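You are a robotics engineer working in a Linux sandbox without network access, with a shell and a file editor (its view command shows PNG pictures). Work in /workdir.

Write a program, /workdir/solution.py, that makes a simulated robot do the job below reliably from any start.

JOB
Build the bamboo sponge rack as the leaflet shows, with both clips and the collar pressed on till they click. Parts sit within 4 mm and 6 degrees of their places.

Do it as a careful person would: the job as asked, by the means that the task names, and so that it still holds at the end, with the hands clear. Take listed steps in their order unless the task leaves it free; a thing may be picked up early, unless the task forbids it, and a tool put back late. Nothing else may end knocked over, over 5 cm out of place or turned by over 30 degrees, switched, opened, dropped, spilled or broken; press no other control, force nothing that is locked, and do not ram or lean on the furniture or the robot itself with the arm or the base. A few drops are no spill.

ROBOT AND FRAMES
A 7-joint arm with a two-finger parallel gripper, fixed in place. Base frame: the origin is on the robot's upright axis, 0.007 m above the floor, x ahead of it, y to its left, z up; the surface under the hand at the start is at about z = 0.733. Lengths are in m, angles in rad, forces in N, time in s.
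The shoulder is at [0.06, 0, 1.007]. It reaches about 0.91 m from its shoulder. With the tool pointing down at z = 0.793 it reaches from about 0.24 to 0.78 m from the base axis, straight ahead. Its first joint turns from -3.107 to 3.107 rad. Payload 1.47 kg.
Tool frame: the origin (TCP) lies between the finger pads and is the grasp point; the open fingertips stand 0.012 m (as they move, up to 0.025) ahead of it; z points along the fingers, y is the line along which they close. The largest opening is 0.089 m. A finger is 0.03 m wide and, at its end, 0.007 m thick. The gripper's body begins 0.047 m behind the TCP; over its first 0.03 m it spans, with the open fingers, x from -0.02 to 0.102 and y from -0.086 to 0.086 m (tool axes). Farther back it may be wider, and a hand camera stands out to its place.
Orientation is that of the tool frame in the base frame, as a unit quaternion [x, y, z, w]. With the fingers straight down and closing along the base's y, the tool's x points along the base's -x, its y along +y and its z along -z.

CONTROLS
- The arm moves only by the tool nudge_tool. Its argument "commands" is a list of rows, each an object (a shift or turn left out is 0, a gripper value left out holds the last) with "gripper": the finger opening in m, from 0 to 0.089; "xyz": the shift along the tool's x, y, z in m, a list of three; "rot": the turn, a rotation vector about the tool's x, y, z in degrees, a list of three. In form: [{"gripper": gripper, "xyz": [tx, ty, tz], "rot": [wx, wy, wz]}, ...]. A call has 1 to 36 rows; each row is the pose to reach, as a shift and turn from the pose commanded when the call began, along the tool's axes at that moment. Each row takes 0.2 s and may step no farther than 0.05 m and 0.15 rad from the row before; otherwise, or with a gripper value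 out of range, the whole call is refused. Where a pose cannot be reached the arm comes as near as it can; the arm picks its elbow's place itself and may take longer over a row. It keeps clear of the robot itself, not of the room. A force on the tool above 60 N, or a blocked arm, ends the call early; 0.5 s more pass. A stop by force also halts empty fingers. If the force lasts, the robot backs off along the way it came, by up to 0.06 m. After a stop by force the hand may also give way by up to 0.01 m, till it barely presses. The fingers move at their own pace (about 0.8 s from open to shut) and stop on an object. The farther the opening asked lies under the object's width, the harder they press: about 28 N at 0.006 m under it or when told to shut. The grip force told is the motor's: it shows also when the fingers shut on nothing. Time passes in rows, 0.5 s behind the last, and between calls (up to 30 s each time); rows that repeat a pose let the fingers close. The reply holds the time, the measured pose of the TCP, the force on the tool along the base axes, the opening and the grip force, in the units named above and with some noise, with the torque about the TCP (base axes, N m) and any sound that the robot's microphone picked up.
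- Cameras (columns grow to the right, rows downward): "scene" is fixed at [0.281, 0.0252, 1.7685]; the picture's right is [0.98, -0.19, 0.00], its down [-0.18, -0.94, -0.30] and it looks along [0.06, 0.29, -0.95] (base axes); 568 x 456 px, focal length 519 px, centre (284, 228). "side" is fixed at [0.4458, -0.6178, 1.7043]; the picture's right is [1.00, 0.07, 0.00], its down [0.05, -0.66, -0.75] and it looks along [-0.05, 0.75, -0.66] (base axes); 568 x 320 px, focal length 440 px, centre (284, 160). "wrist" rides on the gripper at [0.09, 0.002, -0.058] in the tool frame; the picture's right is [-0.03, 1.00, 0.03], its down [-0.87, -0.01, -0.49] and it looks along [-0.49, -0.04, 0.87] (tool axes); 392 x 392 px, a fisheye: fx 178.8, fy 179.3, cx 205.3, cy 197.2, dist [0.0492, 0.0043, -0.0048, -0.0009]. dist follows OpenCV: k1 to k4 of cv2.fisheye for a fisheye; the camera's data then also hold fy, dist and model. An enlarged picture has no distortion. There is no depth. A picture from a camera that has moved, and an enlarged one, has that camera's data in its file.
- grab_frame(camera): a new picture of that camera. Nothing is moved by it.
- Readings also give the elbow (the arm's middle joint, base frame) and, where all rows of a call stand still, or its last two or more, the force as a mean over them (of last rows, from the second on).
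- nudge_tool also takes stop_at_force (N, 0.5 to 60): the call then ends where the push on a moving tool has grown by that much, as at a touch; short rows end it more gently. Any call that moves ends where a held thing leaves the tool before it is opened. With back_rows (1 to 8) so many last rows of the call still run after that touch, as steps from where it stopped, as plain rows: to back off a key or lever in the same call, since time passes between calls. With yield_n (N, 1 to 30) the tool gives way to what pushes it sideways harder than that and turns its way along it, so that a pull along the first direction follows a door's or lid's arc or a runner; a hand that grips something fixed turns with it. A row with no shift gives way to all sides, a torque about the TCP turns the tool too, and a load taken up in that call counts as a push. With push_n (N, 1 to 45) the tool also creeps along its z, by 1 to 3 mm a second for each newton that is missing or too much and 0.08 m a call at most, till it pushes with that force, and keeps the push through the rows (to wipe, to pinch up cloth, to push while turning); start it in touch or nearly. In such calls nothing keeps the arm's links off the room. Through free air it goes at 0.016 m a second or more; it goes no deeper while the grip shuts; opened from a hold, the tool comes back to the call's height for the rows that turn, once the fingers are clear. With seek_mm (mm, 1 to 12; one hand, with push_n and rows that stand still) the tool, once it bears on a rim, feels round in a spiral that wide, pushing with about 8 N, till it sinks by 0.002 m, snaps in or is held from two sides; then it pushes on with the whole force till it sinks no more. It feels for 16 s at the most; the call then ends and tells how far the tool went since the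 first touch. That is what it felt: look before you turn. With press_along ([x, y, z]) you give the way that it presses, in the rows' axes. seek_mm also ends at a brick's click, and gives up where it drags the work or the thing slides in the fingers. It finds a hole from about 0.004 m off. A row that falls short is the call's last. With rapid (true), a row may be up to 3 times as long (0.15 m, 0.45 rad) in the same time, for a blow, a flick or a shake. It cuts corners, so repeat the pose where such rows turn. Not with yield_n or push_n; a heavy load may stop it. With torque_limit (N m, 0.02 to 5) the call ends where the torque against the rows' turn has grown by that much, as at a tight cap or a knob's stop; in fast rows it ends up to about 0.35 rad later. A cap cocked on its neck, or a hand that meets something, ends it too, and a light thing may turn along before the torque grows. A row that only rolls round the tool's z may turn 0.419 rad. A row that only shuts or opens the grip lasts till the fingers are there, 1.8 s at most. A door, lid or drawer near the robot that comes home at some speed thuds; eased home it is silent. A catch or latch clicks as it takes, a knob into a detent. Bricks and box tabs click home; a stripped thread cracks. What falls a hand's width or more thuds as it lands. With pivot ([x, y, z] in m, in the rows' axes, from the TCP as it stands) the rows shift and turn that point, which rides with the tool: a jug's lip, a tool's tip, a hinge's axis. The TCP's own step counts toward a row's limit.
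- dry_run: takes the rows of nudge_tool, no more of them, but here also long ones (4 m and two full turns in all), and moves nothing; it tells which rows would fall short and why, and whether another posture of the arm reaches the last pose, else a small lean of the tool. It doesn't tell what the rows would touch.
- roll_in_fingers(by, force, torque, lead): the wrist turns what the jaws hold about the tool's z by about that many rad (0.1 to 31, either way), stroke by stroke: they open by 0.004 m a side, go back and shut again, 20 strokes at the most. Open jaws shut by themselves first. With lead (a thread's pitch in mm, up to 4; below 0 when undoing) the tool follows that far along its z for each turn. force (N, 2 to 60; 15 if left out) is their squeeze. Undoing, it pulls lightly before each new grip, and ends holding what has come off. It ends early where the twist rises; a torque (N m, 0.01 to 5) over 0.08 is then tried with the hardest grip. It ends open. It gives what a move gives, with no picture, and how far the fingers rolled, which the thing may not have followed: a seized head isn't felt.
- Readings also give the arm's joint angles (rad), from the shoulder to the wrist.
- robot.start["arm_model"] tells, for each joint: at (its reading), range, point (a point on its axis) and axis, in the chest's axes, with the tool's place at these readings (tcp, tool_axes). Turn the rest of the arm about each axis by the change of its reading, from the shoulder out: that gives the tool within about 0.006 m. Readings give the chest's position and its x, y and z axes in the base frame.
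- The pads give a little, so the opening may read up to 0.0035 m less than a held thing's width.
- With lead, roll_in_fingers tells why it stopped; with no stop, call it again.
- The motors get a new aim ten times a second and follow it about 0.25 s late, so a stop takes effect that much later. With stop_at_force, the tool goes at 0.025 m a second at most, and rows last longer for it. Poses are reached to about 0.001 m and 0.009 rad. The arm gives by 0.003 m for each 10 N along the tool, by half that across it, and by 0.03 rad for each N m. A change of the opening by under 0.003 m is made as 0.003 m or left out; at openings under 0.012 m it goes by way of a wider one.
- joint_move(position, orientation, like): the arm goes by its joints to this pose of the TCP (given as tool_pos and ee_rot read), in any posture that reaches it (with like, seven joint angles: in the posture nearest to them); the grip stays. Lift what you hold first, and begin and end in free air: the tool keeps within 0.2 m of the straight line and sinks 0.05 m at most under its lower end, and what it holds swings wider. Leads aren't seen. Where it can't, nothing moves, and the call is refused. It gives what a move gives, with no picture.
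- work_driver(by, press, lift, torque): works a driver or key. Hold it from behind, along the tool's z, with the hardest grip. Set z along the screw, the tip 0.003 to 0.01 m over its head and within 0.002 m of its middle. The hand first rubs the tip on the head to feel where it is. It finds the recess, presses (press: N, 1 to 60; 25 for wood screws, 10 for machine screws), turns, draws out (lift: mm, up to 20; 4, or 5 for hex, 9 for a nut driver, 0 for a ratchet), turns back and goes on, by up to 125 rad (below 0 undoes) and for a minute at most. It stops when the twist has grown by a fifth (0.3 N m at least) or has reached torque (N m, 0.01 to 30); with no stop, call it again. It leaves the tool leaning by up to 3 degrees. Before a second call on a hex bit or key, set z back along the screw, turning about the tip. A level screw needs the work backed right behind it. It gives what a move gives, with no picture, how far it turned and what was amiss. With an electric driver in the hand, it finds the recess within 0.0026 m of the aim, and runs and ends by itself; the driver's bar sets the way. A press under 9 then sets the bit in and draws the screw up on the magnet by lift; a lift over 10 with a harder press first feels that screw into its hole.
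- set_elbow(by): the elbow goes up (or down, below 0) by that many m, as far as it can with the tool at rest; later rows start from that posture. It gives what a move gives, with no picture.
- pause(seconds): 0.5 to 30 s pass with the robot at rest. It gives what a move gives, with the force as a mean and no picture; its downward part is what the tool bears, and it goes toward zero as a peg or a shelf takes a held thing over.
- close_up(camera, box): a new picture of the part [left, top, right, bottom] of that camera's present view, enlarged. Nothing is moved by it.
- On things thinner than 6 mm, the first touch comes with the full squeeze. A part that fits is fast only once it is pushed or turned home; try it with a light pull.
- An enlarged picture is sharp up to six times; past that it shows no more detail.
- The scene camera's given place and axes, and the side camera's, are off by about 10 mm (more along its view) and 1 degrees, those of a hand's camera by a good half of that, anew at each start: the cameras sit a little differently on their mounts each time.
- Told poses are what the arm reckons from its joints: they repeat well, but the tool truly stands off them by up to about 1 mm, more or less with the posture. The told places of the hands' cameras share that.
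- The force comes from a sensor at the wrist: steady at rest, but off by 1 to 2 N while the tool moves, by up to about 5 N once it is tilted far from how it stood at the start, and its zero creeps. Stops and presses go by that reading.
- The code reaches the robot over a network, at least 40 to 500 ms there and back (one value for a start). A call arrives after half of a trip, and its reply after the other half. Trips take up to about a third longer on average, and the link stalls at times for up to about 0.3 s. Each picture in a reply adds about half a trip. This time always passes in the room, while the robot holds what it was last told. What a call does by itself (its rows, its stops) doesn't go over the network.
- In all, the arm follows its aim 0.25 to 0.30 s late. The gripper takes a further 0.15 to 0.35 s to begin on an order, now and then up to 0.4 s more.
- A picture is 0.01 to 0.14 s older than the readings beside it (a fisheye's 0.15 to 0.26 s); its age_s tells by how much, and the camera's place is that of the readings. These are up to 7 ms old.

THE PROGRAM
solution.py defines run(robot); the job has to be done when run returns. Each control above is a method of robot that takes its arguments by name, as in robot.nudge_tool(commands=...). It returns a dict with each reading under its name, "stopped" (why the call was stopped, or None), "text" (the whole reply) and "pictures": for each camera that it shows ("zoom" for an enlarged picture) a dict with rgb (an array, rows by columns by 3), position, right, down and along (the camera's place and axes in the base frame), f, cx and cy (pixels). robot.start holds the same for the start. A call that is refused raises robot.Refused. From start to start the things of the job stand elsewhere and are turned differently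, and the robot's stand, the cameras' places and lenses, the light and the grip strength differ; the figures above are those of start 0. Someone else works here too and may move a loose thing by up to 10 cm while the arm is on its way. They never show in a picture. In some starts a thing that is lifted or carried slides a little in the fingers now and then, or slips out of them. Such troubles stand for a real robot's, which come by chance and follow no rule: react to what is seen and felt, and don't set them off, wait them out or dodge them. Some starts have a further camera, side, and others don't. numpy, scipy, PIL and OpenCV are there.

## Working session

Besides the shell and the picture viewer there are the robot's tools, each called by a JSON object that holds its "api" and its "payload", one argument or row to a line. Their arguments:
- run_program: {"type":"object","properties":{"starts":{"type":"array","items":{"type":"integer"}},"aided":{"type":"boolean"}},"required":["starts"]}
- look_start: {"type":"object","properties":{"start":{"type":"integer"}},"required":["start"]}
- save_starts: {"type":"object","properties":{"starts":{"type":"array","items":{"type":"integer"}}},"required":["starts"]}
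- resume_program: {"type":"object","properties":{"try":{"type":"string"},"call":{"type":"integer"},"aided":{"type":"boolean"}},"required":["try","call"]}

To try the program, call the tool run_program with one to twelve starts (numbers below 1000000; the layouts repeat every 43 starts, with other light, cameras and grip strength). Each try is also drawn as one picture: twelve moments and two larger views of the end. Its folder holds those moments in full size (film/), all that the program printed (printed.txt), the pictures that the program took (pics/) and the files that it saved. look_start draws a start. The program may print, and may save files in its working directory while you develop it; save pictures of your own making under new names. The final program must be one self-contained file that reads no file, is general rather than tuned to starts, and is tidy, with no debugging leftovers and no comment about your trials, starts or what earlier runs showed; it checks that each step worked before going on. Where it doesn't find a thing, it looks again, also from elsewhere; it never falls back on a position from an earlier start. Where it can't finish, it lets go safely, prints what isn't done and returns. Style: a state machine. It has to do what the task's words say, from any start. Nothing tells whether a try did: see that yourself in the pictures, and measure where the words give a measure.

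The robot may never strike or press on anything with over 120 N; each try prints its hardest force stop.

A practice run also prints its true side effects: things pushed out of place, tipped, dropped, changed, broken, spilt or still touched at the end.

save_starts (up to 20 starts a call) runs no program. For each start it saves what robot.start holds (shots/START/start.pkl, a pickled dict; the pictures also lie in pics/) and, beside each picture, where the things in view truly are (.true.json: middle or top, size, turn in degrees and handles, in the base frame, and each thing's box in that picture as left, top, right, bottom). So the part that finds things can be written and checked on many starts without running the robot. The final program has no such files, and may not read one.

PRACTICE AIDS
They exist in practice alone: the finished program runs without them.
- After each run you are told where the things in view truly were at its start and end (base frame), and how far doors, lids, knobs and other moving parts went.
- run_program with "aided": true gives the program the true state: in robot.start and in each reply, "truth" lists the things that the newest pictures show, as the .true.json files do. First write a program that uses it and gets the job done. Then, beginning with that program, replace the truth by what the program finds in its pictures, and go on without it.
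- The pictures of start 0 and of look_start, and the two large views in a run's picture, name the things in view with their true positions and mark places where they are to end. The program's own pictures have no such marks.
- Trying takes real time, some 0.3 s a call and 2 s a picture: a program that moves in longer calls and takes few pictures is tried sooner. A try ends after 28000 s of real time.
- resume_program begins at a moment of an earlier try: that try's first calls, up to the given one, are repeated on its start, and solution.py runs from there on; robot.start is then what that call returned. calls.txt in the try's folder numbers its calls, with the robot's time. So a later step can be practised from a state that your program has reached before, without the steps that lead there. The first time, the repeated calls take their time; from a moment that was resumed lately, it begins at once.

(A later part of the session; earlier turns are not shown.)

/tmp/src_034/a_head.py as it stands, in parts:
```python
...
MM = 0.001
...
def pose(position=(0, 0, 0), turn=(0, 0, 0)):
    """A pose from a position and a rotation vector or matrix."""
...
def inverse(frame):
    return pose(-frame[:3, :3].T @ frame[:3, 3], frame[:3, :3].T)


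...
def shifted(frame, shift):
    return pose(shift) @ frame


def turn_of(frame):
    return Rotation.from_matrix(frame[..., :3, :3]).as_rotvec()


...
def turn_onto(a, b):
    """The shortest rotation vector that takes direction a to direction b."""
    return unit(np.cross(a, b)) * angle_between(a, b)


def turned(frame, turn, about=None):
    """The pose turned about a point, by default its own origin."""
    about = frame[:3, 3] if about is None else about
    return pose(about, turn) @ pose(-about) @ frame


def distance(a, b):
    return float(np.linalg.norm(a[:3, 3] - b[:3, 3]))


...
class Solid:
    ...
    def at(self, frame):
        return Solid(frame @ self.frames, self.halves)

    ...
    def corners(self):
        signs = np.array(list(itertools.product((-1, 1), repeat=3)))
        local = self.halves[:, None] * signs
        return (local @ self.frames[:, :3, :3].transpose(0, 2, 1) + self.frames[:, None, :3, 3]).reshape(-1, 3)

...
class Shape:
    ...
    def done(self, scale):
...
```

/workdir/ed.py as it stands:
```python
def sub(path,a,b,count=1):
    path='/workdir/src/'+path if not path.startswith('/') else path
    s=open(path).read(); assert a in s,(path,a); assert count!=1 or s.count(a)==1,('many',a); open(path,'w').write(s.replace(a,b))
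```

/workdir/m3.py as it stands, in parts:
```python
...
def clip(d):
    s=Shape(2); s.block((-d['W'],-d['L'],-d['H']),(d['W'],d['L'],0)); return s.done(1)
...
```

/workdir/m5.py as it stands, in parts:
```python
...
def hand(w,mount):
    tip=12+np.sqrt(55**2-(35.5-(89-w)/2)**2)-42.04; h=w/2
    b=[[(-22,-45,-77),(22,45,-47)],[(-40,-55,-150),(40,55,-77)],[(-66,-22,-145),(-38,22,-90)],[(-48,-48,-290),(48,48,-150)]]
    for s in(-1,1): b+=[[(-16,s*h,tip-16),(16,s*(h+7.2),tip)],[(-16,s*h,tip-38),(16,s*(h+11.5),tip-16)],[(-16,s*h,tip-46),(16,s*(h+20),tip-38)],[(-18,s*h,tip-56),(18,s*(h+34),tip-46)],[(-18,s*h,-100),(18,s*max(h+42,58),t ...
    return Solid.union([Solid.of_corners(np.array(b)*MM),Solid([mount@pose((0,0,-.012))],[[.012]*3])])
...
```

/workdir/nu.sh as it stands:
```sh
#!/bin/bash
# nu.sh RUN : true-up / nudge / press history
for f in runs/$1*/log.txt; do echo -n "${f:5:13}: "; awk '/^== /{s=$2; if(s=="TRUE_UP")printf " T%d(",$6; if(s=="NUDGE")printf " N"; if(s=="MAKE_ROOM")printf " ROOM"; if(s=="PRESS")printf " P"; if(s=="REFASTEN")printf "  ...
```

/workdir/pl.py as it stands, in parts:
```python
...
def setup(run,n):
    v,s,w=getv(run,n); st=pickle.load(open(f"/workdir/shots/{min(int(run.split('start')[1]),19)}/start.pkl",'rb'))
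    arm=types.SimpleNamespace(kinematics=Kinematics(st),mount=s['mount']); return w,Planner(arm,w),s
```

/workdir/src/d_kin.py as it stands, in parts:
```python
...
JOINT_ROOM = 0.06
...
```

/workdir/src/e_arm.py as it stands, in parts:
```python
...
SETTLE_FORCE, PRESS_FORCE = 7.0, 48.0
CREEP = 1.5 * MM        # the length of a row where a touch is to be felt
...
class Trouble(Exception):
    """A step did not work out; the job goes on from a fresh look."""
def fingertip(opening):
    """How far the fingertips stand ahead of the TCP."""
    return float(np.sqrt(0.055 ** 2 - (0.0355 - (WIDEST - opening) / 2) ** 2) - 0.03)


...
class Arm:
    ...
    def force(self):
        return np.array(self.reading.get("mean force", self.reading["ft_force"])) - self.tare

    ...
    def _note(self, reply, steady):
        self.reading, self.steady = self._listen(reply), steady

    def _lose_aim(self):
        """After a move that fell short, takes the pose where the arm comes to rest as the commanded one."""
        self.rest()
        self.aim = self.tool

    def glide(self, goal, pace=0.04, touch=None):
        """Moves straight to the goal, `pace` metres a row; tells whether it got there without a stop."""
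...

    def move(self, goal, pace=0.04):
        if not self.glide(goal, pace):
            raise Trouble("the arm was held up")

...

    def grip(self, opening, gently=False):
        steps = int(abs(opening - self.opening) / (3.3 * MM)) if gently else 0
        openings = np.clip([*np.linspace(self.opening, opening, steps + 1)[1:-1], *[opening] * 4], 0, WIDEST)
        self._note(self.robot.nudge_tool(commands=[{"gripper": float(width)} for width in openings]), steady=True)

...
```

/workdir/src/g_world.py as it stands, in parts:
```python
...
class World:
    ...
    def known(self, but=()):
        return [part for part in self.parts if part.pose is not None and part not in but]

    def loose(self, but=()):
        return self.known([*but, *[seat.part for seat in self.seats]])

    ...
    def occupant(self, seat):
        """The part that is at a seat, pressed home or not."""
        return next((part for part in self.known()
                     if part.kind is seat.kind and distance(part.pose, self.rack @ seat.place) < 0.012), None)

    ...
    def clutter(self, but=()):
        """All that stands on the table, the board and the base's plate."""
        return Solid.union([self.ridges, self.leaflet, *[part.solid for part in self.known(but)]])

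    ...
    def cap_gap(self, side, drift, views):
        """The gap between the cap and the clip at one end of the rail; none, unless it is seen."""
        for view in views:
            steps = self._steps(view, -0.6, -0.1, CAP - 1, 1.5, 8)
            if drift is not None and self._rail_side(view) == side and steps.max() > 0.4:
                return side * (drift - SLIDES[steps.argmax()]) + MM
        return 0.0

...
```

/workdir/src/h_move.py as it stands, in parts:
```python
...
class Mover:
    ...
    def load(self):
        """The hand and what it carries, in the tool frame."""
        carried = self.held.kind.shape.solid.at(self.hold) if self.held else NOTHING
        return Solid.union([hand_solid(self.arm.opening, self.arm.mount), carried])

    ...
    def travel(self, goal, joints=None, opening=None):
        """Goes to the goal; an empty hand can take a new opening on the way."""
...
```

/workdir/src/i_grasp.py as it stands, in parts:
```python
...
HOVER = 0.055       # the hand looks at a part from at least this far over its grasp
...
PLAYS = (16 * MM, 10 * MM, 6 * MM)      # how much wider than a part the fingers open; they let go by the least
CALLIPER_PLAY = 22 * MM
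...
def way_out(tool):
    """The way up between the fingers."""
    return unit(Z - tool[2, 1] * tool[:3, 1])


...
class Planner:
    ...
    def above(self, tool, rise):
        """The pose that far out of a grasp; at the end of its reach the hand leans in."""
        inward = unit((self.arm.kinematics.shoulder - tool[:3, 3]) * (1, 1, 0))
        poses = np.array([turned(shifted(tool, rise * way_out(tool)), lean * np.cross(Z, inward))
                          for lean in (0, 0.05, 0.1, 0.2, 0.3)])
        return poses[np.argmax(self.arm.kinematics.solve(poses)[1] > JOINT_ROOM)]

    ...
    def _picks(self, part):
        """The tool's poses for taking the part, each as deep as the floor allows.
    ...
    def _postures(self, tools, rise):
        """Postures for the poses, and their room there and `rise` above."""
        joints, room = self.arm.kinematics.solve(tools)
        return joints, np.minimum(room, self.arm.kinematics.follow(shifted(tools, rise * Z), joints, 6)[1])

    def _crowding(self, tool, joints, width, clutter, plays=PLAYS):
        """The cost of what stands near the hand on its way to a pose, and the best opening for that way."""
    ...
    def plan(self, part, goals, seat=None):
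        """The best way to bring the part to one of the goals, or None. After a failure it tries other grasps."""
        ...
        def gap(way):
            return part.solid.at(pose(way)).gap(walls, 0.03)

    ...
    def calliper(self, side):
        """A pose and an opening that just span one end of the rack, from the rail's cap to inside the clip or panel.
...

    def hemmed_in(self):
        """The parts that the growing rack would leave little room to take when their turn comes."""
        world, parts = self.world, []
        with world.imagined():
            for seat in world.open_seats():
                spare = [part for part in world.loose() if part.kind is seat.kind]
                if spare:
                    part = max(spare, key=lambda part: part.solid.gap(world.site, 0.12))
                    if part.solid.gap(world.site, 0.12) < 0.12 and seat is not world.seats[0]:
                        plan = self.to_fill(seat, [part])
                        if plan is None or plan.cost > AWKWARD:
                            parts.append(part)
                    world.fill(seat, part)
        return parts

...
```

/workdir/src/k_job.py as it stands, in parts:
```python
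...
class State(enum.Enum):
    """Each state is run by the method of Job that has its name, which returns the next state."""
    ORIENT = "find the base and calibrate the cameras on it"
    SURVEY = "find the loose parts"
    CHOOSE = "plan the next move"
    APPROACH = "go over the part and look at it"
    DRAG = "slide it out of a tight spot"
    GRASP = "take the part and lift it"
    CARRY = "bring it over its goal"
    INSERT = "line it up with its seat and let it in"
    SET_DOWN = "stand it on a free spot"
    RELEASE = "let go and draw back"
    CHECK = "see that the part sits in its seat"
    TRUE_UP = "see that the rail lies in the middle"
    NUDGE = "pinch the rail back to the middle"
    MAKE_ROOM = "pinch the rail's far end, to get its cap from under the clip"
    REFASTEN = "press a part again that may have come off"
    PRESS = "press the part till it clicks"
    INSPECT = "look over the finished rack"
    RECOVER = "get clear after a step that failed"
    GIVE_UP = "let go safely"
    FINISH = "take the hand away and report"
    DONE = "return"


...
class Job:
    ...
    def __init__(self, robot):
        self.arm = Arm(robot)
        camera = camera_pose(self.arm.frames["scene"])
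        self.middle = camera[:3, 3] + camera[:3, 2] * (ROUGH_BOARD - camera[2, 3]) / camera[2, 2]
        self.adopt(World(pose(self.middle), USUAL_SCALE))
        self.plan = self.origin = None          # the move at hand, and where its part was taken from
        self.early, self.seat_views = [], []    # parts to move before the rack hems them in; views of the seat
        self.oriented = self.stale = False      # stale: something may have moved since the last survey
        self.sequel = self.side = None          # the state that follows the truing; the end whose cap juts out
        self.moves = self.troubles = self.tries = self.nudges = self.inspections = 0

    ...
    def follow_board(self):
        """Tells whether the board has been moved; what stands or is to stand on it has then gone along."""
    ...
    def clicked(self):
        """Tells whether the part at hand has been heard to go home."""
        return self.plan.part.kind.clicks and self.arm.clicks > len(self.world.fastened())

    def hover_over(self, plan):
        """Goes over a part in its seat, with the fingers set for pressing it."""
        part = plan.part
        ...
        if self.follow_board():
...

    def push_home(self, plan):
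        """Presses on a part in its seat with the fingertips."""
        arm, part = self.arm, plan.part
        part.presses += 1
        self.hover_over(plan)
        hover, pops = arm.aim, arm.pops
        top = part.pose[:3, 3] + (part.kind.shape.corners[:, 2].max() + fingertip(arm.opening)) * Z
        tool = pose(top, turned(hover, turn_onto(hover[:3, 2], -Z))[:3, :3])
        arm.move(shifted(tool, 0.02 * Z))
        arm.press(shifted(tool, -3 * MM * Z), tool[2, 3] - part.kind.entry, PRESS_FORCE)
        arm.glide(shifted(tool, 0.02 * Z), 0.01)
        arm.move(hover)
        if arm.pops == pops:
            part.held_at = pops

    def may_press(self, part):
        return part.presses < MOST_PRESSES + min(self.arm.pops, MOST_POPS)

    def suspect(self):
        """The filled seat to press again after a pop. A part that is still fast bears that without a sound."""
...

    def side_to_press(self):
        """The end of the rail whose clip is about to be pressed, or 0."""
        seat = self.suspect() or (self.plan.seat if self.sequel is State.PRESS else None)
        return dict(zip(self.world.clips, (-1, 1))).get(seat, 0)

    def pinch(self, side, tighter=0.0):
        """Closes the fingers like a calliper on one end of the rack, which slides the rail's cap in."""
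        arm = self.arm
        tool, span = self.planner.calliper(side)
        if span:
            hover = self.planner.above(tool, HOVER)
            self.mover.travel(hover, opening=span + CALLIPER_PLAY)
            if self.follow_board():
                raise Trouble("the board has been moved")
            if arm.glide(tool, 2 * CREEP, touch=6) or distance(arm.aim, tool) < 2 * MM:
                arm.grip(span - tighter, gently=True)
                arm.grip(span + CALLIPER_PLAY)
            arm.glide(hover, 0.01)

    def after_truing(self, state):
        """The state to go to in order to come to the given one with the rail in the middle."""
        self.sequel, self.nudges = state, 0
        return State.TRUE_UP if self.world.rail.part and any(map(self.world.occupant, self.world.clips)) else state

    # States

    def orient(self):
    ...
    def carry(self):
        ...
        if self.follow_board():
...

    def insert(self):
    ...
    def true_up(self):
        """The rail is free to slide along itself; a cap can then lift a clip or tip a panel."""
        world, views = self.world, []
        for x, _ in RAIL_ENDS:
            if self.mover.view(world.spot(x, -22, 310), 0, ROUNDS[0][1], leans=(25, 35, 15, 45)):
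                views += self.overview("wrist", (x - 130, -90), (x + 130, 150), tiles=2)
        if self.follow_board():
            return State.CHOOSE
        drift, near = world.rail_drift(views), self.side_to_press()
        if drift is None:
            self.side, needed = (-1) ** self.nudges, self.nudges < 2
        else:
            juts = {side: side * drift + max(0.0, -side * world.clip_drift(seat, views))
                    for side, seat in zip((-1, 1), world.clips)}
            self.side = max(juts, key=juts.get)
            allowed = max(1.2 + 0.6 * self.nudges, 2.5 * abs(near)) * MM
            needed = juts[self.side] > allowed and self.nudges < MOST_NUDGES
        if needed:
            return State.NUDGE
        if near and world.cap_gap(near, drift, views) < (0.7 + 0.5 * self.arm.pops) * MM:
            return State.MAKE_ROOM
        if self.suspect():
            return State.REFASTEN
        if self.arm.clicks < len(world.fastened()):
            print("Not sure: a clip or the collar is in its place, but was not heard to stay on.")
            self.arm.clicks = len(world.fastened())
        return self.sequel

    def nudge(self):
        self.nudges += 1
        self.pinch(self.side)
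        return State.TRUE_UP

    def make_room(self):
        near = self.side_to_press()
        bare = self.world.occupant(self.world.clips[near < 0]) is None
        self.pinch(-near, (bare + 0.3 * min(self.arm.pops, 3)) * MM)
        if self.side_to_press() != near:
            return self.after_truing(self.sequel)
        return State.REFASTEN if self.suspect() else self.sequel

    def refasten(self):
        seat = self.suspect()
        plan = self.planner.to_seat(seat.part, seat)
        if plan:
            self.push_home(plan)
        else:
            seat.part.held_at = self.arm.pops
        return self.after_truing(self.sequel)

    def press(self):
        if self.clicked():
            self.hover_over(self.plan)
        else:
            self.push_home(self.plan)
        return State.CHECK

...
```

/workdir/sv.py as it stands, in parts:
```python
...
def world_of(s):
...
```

```bash
cd /workdir && cat > /tmp/e12.py <<'E'
from ed import sub
sub('e_arm.py','''    def move(self, goal, pace=0.04):''','''    def sweep(self, legs):
        """Runs through some legs (goal, pace, opening) in one call, with no pause between them."""
        rows, start = [], self.aim
        for goal, pace, opening in legs:
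            step = inverse(start) @ goal
            count = 1 + int(max(distance(start, goal) / pace, np.linalg.norm(turn_of(step)) / 0.13))
            for share in np.arange(1, count + 1) / count:
                row = inverse(self.aim) @ start @ pose(share * step[:3, 3], share * turn_of(step))
                rows.append({"xyz": row[:3, 3].tolist(), "rot": np.degrees(turn_of(row)).tolist(), "gripper": opening})
            start = goal
        self._note(self.robot.nudge_tool(commands=rows + rows[-1:] * 2), steady=True)
        self.aim = start
        if self.reading["stopped"] or "out of reach" in self.reading["text"]:
            self._lose_aim()
            raise Trouble("the arm was held up")

    def move(self, goal, pace=0.04):''')
s=open('src/e_arm.py').read()
a=s.index('    def press('); b=s.index('    def grip(')
s=s[:a]+'''    def press(self, goal, level, force, run_up=()):
        """Creeps toward the goal till a touch, or sweeps through a run-up; then presses down in steps.

        It gives way to the side, ends at the force, at the level or one step past a click, and eases off.
        The result is the commanded place at which it clicked, or None.
        """
        self.tare += self.force
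        clicks, home = self.clicks, None
        if run_up:
            self.sweep(run_up)
        else:
            self.glide(goal, CREEP, touch=6)
        start = self.aim
        while home is None and self.force[2] < force and self.tool[2, 3] > level:
            home = self.aim[:3, 3] if self.clicks > clicks else None
            give = np.clip(0.6 * self.force[:2], -2, 2)
            if distance(self.aim, start) > 0.06 or not self.glide(shifted(self.aim, np.append(give, -3.5) * MM), CREEP):
                break
        if distance(self.aim, self.tool) > 2 * MM:
            self.glide(pose(self.tool[:3, 3] - MM * Z, start[:3, :3]), 3 * CREEP)
        return home

'''+s[b:]
open('src/e_arm.py','w').write(s)

sub('i_grasp.py','''    def hemmed_in(self):''','''    def fingertips_on(self, part, like):
        """The upright pose, facing like another, in which the fingertips lie on a part for pressing it."""
        rise = part.kind.shape.corners[:, 2].max() + fingertip(part.kind.press_opening * self.world.scale)
        return pose(part.pose[:3, 3] + rise * Z, turned(like, turn_onto(like[:3, 2], -Z))[:3, :3])

    def has_room(self, tool, part):
        """Tells whether the shut hand can come down on a part in this pose."""
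        (joints,), (room,) = self._postures(tool[None], 0.03)
        return room > JOINT_ROOM and self._crowding(tool, joints, 0.0, self.world.clutter(but=[part]), [0])[0] < np.inf

    def hemmed_in(self):''')

s=open('src/k_job.py').read()
a=s.index('    def push_home('); b=s.index('    def may_press(')
s=s[:a]+'''    def bear_down(self, part, tool, run_up=()):
        """Presses on a part in its seat with the fingertips, and lifts them off."""
        arm, pops = self.arm, self.arm.pops
        part.presses += 1
        home = arm.press(shifted(tool, -3 * MM * Z), tool[2, 3] - part.kind.entry, PRESS_FORCE, run_up)
        arm.glide(shifted(tool, 0.02 * Z), 0.01)
        if home is not None and part.kind is self.world.clips[0].kind:
            self.stroke = home - tool[:3, 3]
        if arm.pops == pops:
            part.held_at = pops

    def push_home(self, plan):
        self.hover_over(plan)
        hover = self.arm.aim
        tool = self.planner.fingertips_on(plan.part, hover)
        self.arm.move(shifted(tool, 0.02 * Z))
        self.bear_down(plan.part, tool)
        self.arm.move(hover)

'''+s[b:]
a=s.index('    def side_to_press('); b=s.index('    def after_truing(')
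s=s[:a]+'''    def side_to_press(self):
        """The end of the rail whose clip is about to be pressed, or 0."""
        due = self.sequel is State.PRESS and not self.clicked() and self.may_press(self.plan.part)
        return dict(zip(self.world.clips, (-1, 1))).get(self.suspect() or (self.plan.seat if due else None), 0)

    def pinch(self, side, tighter=0.0):
        """Shuts the fingers like a calliper on one end of the rack, which slides the cap in; tells if that was done."""
        arm = self.arm
        tool, span = self.planner.calliper(side)
        if not span:
            return False
        hover = self.planner.above(tool, HOVER)
        self.mover.travel(hover, opening=span + CALLIPER_PLAY)
        if self.follow_board():
            raise Trouble("the board has been moved")
        if arm.glide(tool, 2 * CREEP, touch=6) or distance(arm.aim, tool) < 2 * MM:
            arm.grip(span - tighter, gently=True)
            return True
        arm.glide(hover, 0.01)
        return False

    def end_pinch(self):
        self.arm.grip(self.arm.opening + CALLIPER_PLAY)
        self.arm.glide(self.planner.above(self.arm.aim, HOVER), 0.01)

'''+s[b:]
a=s.index('    def nudge('); b=s.index('    def refasten(')
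s=s[:a]+'''    def nudge(self):
        self.nudges += 1
        if self.pinch(self.side):
            self.end_pinch()
        return State.TRUE_UP

    def make_room(self):
        near = self.side = self.side_to_press()
        bare = self.world.occupant(self.world.clips[near < 0]) is None
        if self.pinch(-near, (bare + 0.3 * min(self.arm.pops, 3)) * MM):
            if self.stroke is not None:
                return State.RUSH
            self.end_pinch()
        return State.REFASTEN if self.suspect() else self.sequel

    def rush(self):
        arm, part = self.arm, self.world.occupant(self.world.clips[self.side > 0])
        tool = self.planner.fingertips_on(part, arm.aim)
        if not self.planner.has_room(tool, part):
            self.end_pinch()
            return State.REFASTEN if self.suspect() else self.sequel
        wide, over = arm.opening + PLAYS[0], shifted(tool, 0.025 * Z)
        out = pose(shifted(arm.aim, 0.05 * way_out(arm.aim))[:3, 3], tool[:3, :3])
        self.bear_down(part, tool, [(arm.aim, 0.02, wide), (out, 0.015, wide), (out, 0.02, wide), (over, 0.045, 0.0),
                                    (over, 0.02, 0.0), (tool, 0.007, 0.0), (shifted(tool, self.stroke), 0.005, 0.0)])
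        return self.after_truing(self.sequel)

'''+s[b:]
open('src/k_job.py','w').write(s)
sub('k_job.py','''        if near and world.cap_gap(near, drift, views) < (0.7 + 0.5 * self.arm.pops) * MM:''','''        if near and (self.stroke is not None or world.cap_gap(near, drift, views) < 0.7 * MM):''')
sub('k_job.py','''    REFASTEN = ''','''    RUSH = "press the clip before the rail slides back"
    REFASTEN = ''')
sub('k_job.py','''        self.sequel = self.side = None          # the state that follows the truing; the end whose cap juts out
''','''        self.sequel = self.side = None          # the state that follows the truing; the end of the rail at hand
        self.stroke = None                      # how far past a clip's top the hand was sent when one last clicked
''')
sub('/workdir/nu.sh','if(s=="PRESS")','if(s=="RUSH")printf " RUSH"; if(s=="PRESS")')
E
PYTHONPATH=. python3 /tmp/e12.py; grep -n "def occupant" -A 6 src/g_world.py; n=$(grep "^   view" runs/037_start103/log.txt | tail -1 | awk '{print $2}'); cat > /tmp/t11.py <<E
import sys; sys.path.insert(0,'/workdir')
from pl import *
np.set_printoptions(precision=1,suppress=True,linewidth=170)
w,P,s=setup('037_start103',$n); s=pickle.load(open(sorted(glob.glob('runs/037_start103/state*'))[-1],'rb'))[1]; w=P.world=world_of(s)
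part=[p for p in w.loose() if 'clip' in p.kind.name]; print([(p.kind.name,(inverse(w.rack)@p.pose)[:3,3]*1e3,np.degrees(turn_of(inverse(w.rack)@p.pose))) for p in w.loose()],len(w.known()))
print(carry(inverse(w.rack),w.leaflet.corners()).min(0)*1e3)
part=part[0]; cl=w.clutter(but=[part])
for k in P._picks(part):
    (j,),(room,)=P._postures(k.tool[None],HOVER); T=inverse(w.rack)@k.tool
    g=P.hand(k.width+.006).at(k.tool).gap(cl)
    if g>-.004: print(round(k.cost,1),round(k.width*1e3),T[:3,2],T[:3,0],'room',round(room,2),'gap',round(g*1e3,1),P._crowding(k.tool,j,k.width,cl)[0])
E
python3 /tmp/t11.py; python3 sv.py 037_start103 700 $((n-1))
```

```text
58:    def occupant(self, seat):
59-        """The part that is at a seat, pressed home or not."""
60-        return next((part for part in self.known()
61-                     if part.kind is seat.kind and distance(part.pose, self.rack @ seat.place) < 0.012), None)
62-
63-    def fill(self, seat, part):
64-        seat.part, part.pose = part, self.rack @ seat.place
[('brush holder', array([349.4, 119.4,  45. ]), array([   0.4,    0.1, -156.3])), ('scourer holder', array([291. ,  -2.7,  20.3]), array([ -0.3,   0.1, 154.5])), ('brush collar', array([ 302.8, -117.2,    9. ]), array([-0. ,  0. , 45.8])), ('rail clip', array([  9.3, 114.3,   7.5]), array([ -0.1,  -0. , 109.6]))] 12
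[-248.7  178.9   -7.1]
3.9 18 [-0.8 -0.3 -0.5] [-0.5 -0.2  0.9] room -1.0 gap -0.3 inf
4.4 18 [-0.8 -0.3 -0.5] [-0.5 -0.2  0.9] room -1.0 gap 0.7 inf
6.0 18 [-0.8 -0.3 -0.5] [-0.5 -0.2  0.9] room -1.0 gap 2.0 inf
2.7 18 [-0.7 -0.2 -0.7] [-0.7 -0.2  0.7] room -1.0 gap 2.1 inf
3.3 18 [-0.7 -0.2 -0.7] [-0.7 -0.2  0.7] room -1.0 gap 2.1 inf
4.9 18 [-0.7 -0.2 -0.7] [-0.7 -0.2  0.7] room -1.0 gap 2.1 inf
```

View /tmp/m.png

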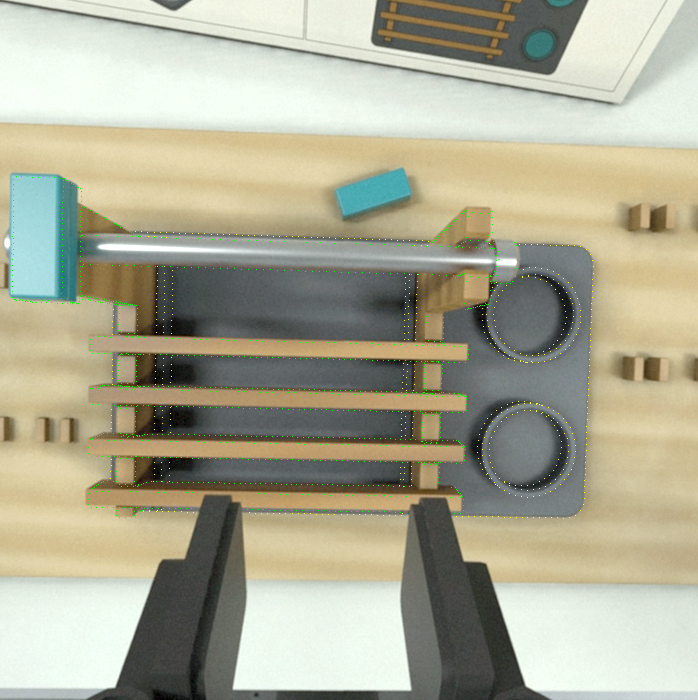

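```bash
cd /workdir && ls && wc -l src/*.py && cat build.sh
```

```text
DROPS
MAXTROUBLE
__pycache__
build.sh
cal16.pkl
chk.py
cr.py
dev_collect.py
dev_log.py
ed.py
lg.sh
m1.py
m2.py
m3.py
m4.py
m5.py
meas.py
mont.py
nu.sh
off.py
pics
pl.py
rect.py
res.py
resume.pkl
resume_4.pkl
resume_7.pkl
resume_8.pkl
rl.py
runs
shots
solution.py
sq.sh
src
start0
sv.py
t1.py
t10.py
t11.py
t12.py
t13.py
t14.py
t15.py
t16.py
t17.py
t18.py
t19.py
t2.py
t20.py
t21.py
t3.py
t4.py
t5.py
t6.py
t7.py
t8.py
t9.py
tab.py
tp.py
tq.py
tr.sh
tv.py
xp.py
   251 src/a_head.py
   263 src/b_parts.py
   179 src/c_fit.py
    68 src/d_kin.py
   255 src/e_arm.py
   198 src/f_find.py
   396 src/g_world.py
   114 src/h_move.py
   288 src/i_grasp.py
    60 src/j_gauge.py
   517 src/k_job.py
  2589 total
#!/bin/bash
cd /workdir; cat src/*.py > solution.py
if [ "$1" = dev ]; then cat $2 >> solution.py; fi
python3 -m py_compile solution.py
```

```bash
cd /workdir && cat src/i_grasp.py
```

```text
# ----------------------------------------------------------------------------------------- grasps

HOVER = 0.055       # the hand looks at a part from at least this far over its grasp
STEEPEST = np.radians(62)
FAR = 0.69          # from the shoulder; a little beyond this the hand cannot point straight down
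AWKWARD = 8         # the cost of a move that is better made in two
SHALLOW_BITES = (8 * MM, 3.5 * MM, 1 * MM)
PLAYS = (16 * MM, 10 * MM, 6 * MM)      # how much wider than a part the fingers open; they let go by the least
CALLIPER_PLAY = 22 * MM

Pick = namedtuple("Pick", "cost tool hold width")
Plan = namedtuple("Plan", "cost part grasp hold width opening goal seat", defaults=[None] * 7)
Plan.__doc__ = "A move: grasp is the tool's pose on the lying part, hold the part's pose in the shut fingers."
COST = operator.attrgetter("cost")


def way_out(tool):
    """The way up between the fingers."""
    return unit(Z - tool[2, 1] * tool[:3, 1])


def lean_of(tools):
    return np.arccos(np.clip(-tools[..., 2, 2], -1, 1))


class Planner:
    """Chooses grasps that leave the hand room both where a part lies and where it is to go."""

    def __init__(self, arm, world):
        self.arm, self.world = arm, world
        self.hand = functools.cache(functools.partial(hand_solid, mount=arm.mount))
        self.column = Solid([pose(arm.kinematics.shoulder - 0.2 * Z)], [(0.12, 0.12, 0.32)])

    def above(self, tool, rise):
        """The pose that far out of a grasp; at the end of its reach the hand leans in."""
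        inward = unit((self.arm.kinematics.shoulder - tool[:3, 3]) * (1, 1, 0))
        poses = np.array([turned(shifted(tool, rise * way_out(tool)), lean * np.cross(Z, inward))
                          for lean in (0, 0.05, 0.1, 0.2, 0.3)])
        return poses[np.argmax(self.arm.kinematics.solve(poses)[1] > JOINT_ROOM)]

    def hover(self, tool, part):
        """The pose over a grasp in which the fingers are clear of the part."""
        for rise in np.arange(HOVER, 0.26, 0.02):
            if self.hand(0.0).at(shifted(tool, rise * way_out(tool))).gap(part.solid) > 0.015:
                break
        return self.above(tool, rise)

    def _picks(self, part):
        """The tool's poses for taking the part, each as deep as the floor allows.

        Far out the hand may also cant toward the robot; the squeeze then squares the part in the fingers.
        """
        kind, inward = part.kind, (self.arm.kinematics.shoulder - part.pose[:3, 3]) * (1, 1, 0)
        cants = (0, 0.07, 0.15) if np.linalg.norm(inward) > FAR and kind.spin is None else (0,)
        for pinch, side, degrees, cant in itertools.product(kind.pinches, (1, -1), range(-60, 61, 15), cants):
            across, lean = side * part.pose[:3, :3] @ pinch.axis, np.radians(degrees)
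            up = unit(Z - across[2] * across)
            along = np.sin(lean) * np.cross(across, up) - np.cos(lean) * up
            if -along[2] < np.cos(STEEPEST):
                continue
            point = carry(part.pose, pinch.point)
            canted = turned(np.eye(4), cant * np.sign(inward @ across) * np.cross(up, across), point)
            tool = canted @ pose(point + (kind.bite - fingertip(pinch.width)) * along,
                                 np.array([np.cross(across, along), across, along]).T)
            least = max(0.0, MM - self.hand(pinch.width).at(tool).gap(self.world.slabs)) / up[2]
            blind = unit(part.pose[:3, :3] @ (pinch.point * (1, 1, 0))) @ tool[:3, 0] > 0.3
            full = kind.bite * np.cos(lean) + 0.015 * abs(np.sin(lean))
            for depth in [full - least] + [depth for depth in SHALLOW_BITES if depth < full - least - 1.5 * MM]:
                if depth > 0:
                    weak = (full - depth) / 0.01 + 3 * np.exp(-depth / 0.002)
                    cost = pinch.cost + 2 * lean_of(tool) ** 2 + weak + 2 * blind + 8 * cant ** 0.5
                    raised = shifted(tool, (full - depth) * up)
                    yield Pick(cost, raised, inverse(raised) @ canted @ part.pose, pinch.width)

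    def _postures(self, tools, rise):
        """Postures for the poses, and their room there and `rise` above."""
        joints, room = self.arm.kinematics.solve(tools)
        return joints, np.minimum(room, self.arm.kinematics.follow(shifted(tools, rise * Z), joints, 6)[1])

    def _crowding(self, tool, joints, width, clutter, plays=PLAYS):
        """The cost of what stands near the hand on its way to a pose, and the best opening for that way."""
        limbs = limb_solid(self.arm.kinematics.forward(joints[None])[2][0])
        if limbs.gap(clutter) < 0.01 or self.hand(width).at(tool).gap(self.column) < 0:
            return np.inf, width
        options = []
        for rank, play in enumerate(plays):
            hand = self.hand(width + play)
            way = Solid.union([hand.at(shifted(tool, rise * way_out(tool))) for rise in (0, 0.03, 0.06, 0.09, 0.12)])
            gap = way.gap(clutter, 0.007)
            clear = gap > MM and hand.at(tool).gap(self.world.slabs) > 0
            options.append((0.6 * rank + 3 * (1 - gap / 0.007) ** 2 if clear else np.inf, width + play))
            if options[-1][0] < 0.6 * (rank + 1):
                break
        return min(options)

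    def plan(self, part, goals, seat=None):
        """The best way to bring the part to one of the goals, or None. After a failure it tries other grasps."""
        kind, clutter = part.kind, self.world.clutter(but=[part])
        picks = list(self._picks(part))
        if not picks or not goals:
            return None
        pick_tools = np.array([pick.tool for pick in picks])
        pick_joints, pick_room = self._postures(pick_tools, HOVER)
        tools = np.array(goals) @ np.linalg.inv([[pick.hold] for pick in picks])
        costs = np.array([[pick.cost] for pick in picks]) + (12 if kind.clicks else 4) * lean_of(tools) ** 2
        costs += np.random.default_rng(part.failures).uniform(0, 3 * part.failures, (len(picks), 1))
        costs[(lean_of(tools) > STEEPEST) | (pick_room < JOINT_ROOM)[:, None]] = np.inf

        @functools.cache
        def at_pick(number):
            _, tool, _, width = picks[number]
            shut = self.hand(width).at(tool).gap(clutter, 0.005)
            if shut < 0 or self.hand(width + 4 * MM).at(tool).gap(part.solid, 0.004) < 0.8 * MM:
                return np.inf, width
            cost, opening = self._crowding(tool, pick_joints[number], width, clutter)
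            return cost + 3 * (1 - shut / 0.005) ** 2, opening

        best = Plan(np.inf)
        order = np.argsort(costs, axis=None)[:np.isfinite(costs).sum()]
        while len(order) and costs.flat[order[0]] < best.cost:
            batch, order = np.unravel_index(order[:60], costs.shape), order[60:]
            for i, j, joints, room in zip(*batch, *self._postures(tools[batch], HOVER)):
                cost = costs[i, j] + 0.1 * np.abs(joints - pick_joints[i]).max()
                cost += abs(joints[2]) + abs(pick_joints[i, 2]) + 3 * max(0, 0.3 - min(room, pick_room[i]))
                if room > JOINT_ROOM and cost < best.cost and cost + at_pick(i)[0] < best.cost:
                    crowding, _ = self._crowding(tools[i, j], joints, picks[i].width, clutter, PLAYS[-1:])
                    plan = Plan(cost + at_pick(i)[0] + crowding, part, inverse(part.pose) @ pick_tools[i],
                                picks[i].hold, picks[i].width, at_pick(i)[1], goals[j], seat)
                    best = min(best, plan, key=COST)
        return best if best.part else None

    def to_seat(self, part, seat):
        return self.plan(part, [self.world.rack @ seat.place @ like for like in part.kind.likes], seat)

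    def free_places(self, part, turns, height=0):
        """Poses on or over bare spots of the board in easy reach, with the part turned from upright as given."""
        world, shape = self.world, part.kind.shape
        clutter = Solid.union([world.clutter(but=[part]), world.site])
        spots = [world.spot(x, y, height) for x in range(-360, 361, 30) for y in range(-120, 141, 20)]

        def merit(spot):
            room = Solid([pose(spot)], [(MM, MM, 0.2)]).gap(clutter, 0.07)
            return room - 0.2 * abs(np.linalg.norm((spot - self.arm.kinematics.shoulder)[:2]) - 0.48)

        places, footing = [], np.clip(1.2 * shape.corners, -0.065, 0.065)
        for spot in sorted(spots, key=merit, reverse=True):
            if len(places) < 40 and all(np.linalg.norm((place[:3, 3] - spot)[:2]) > 0.05 for place in places):
                for attitude in itertools.chain(*[yawed(turn, range(0, 360, 30)) for turn in turns]):
                    place = shifted(attitude, spot - carry(attitude, shape.corners)[:, 2].min() * Z)
                    on_board = np.abs(world.floor(carry(place, footing)) - world.level).max() < MM
                    if on_board and shape.solid.at(place).gap(clutter) > 0.008:
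                        places.append(place)
        return places

    def to_regrasp(self, part, seat, most):
        """A way to set the part down so that a second grasp can seat it, for less than `most` in all; or None."""
        for turns in ([0 * X], part.kind.halfway):
            places = self.free_places(part, turns)
            for _ in range(5):
                plan = self.plan(part, places)
                if plan is None or plan.cost > most:
                    break
                with self.world.imagined():
                    part.pose = self.world.laid(part.kind, plan.goal)
                    second = self.to_seat(part, seat)
                if second and plan.cost + second.cost < most:
                    return plan
                places = [place for place in places if place is not plan.goal]
        return None

    def to_aside(self, part):
        """A way to set the part down elsewhere, upright if that can be and on the stands if it must, or None."""
        up = part.pose[2, :3] * (np.abs(part.pose[2, :3]) == np.abs(part.pose[2, :3]).max())
        for height in (0, 26):
            places = self.free_places(part, [0 * X, turn_onto(up + 1e-6 * X, Z)], height)
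            if plan := self.plan(part, [place for place in places if distance(place, part.pose) > 0.08]):
                return plan
        return None

    def _fingertip_on(self, part, way):
        """A pose of the shut hand on top of the part, with room to move by `way`; or None."""
        top = np.append(part.pose[:2, 3], part.solid.corners()[:, 2].max())
        x, y, _ = self.arm.kinematics.shoulder - top
        clutter = self.world.clutter(but=[part])
        for yaw, cant in [*itertools.product(range(0, 360, 45), [0]), (-90, -0.25), (90, 0.25), (-90, -0.5), (90, 0.5)]:
            tip = pose(top, pointing_down(np.arctan2(y, x) + np.radians(yaw))) @ pose(turn=cant * X)
            tool = shifted(tip @ pose(-fingertip(0) * Z), 7 * MM * abs(cant) * Z)
            ends = np.array([tool, shifted(tool, way)])
            if all(room > JOINT_ROOM and self._crowding(end, joints, 0.0, clutter, [0.0])[0] < np.inf
                   for end, joints, room in zip(ends, *self._postures(ends, HOVER))):
                return tool
        return None

    def to_drag(self, part):
        """A way to slide a low part, under the fingertips, to where the fingers can get round it; or None."""
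        world, heights = self.world, part.solid.corners()[:, 2]
        steps = [slab for slab in world.slabs if slab.corners()[:, 2].max() > heights.min() + 4 * MM]
        walls = Solid.union([world.clutter(but=[part]), *steps])

        def gap(way):
            return part.solid.at(pose(way)).gap(walls, 0.03)

        ways = [length * turn[:3, 0] for length in (0.02, 0.04, 0.07) for turn in turns_about(Z, range(0, 360, 20))]
        ways = [way for way in ways if min(gap(share * way) for share in (0.25, 0.5, 0.75, 1)) > 0]
        for way in sorted(ways, key=lambda way: -gap(way))[:8] if np.ptp(heights) < 0.025 else ():
            with world.imagined():
                part.pose = goal = shifted(part.pose, way)
                free = self.to_aside(part)
            tool = self._fingertip_on(part, way) if free else None
            if tool is not None:
                return Plan(0.0, part, inverse(part.pose) @ tool, inverse(tool) @ part.pose, 0.0, 0.0, goal)
        return None

    def to_free(self, parts):
        """A way to bring one of the parts out into the open, or None."""
        return next(filter(None, itertools.chain(map(self.to_aside, parts), map(self.to_drag, parts))), None)

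    def to_fill(self, seat, parts):
        """The best next move toward filling the seat with one of the parts, or None."""
        def best(way, *limit):
            plans = [plan for part in parts if part.kind is seat.kind and (plan := way(part, seat, *limit))]
            return min(plans, key=lambda plan: plan.cost + 10 * distance(plan.part.pose, plan.goal), default=None)

        direct = best(self.to_seat)
        if direct and direct.cost < AWKWARD:
            return direct
        return best(self.to_regrasp, direct.cost - 2 if direct else np.inf) or direct

    def calliper(self, side):
        """A pose and an opening that just span one end of the rack, from the rail's cap to inside the clip or panel.

        The hand slants outward, so that one finger reaches down to the cap and the other stays over the rail.
        """
        world = self.world
        clip, place = world.clips[side > 0], world.rack @ world.rail.place
        x, _, z = np.abs((clip.place - world.rail.place)[:3, 3]) / (world.scale * MM)
        edge = (x - 9.15, 0, z + 7.7) if world.occupant(clip) else (x - 5, 0, z)
        outer, inner = carry(place, np.array([(RAIL_END, 0, 3), edge]) * (side, 1, 1) * world.scale * MM)
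        clutter = world.clutter(but=[world.rail.part, world.occupant(clip), clip.on[0].part])
        for lean, yaw in itertools.product((0, 0.2, -0.2, 0.4, -0.4), (QUARTER, -QUARTER)):
            tip = pose(outer, (place @ pose(turn=side * 0.26 * Y))[:3, :3] @ pointing_down(yaw, lean))
            span = carry(inverse(tip), inner)[1]
            tool = tip @ pose((0, span / 2, 1.7 * MM - fingertip(abs(span))))
            (joints,), (room,) = self._postures(tool[None], HOVER)
            if room > JOINT_ROOM and self._crowding(tool, joints, abs(span), clutter, [CALLIPER_PLAY])[0] < np.inf:
                return tool, abs(span)
        return None, 0.0

    def fingertips_on(self, part, like):
        """The upright pose, facing like another, in which the fingertips lie on a part for pressing it."""
        rise = part.kind.shape.corners[:, 2].max() + fingertip(part.kind.press_opening * self.world.scale)
        return pose(part.pose[:3, 3] + rise * Z, turned(like, turn_onto(like[:3, 2], -Z))[:3, :3])

    def has_room(self, tool, part):
        """Tells whether the shut hand can come down on a part in this pose."""
        (joints,), (room,) = self._postures(tool[None], 0.03)
        return room > JOINT_ROOM and self._crowding(tool, joints, 0.0, self.world.clutter(but=[part]), [0])[0] < np.inf

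    def hemmed_in(self):
        """The parts that the growing rack would leave little room to take when their turn comes."""
        world, parts = self.world, []
        with world.imagined():
            for seat in world.open_seats():
                spare = [part for part in world.loose() if part.kind is seat.kind]
                if spare:
                    part = max(spare, key=lambda part: part.solid.gap(world.site, 0.12))
                    if part.solid.gap(world.site, 0.12) < 0.12 and seat is not world.seats[0]:
                        plan = self.to_fill(seat, [part])
                        if plan is None or plan.cost > AWKWARD:
                            parts.append(part)
                    world.fill(seat, part)
        return parts

    def next_move(self, seat):
        """What to do next: clear the base, fill the seat, or make room about its part.

        Of like parts, one that has fallen over goes in first, at the outermost seat: the hand has room to lean there.
        """
        world = self.world
        on_site = [part for part in world.loose() if part.solid.gap(world.site) < 0]
        wanted = on_site or [part for part in world.loose() if part.kind is seat.kind]
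        fallen = [part for part in wanted if part.pose[2, 2] < 0.5]
        outermost = [other for other in world.open_seats() if other.kind is seat.kind][-1]
        crowd = [other for other in world.loose()
                 if any(other is not part and other.solid.gap(part.solid, 0.04) < 0.04 for part in wanted)]
        return self.to_fill(outermost, fallen) or self.to_fill(seat, wanted) or self.to_free(on_site + crowd + wanted)
```

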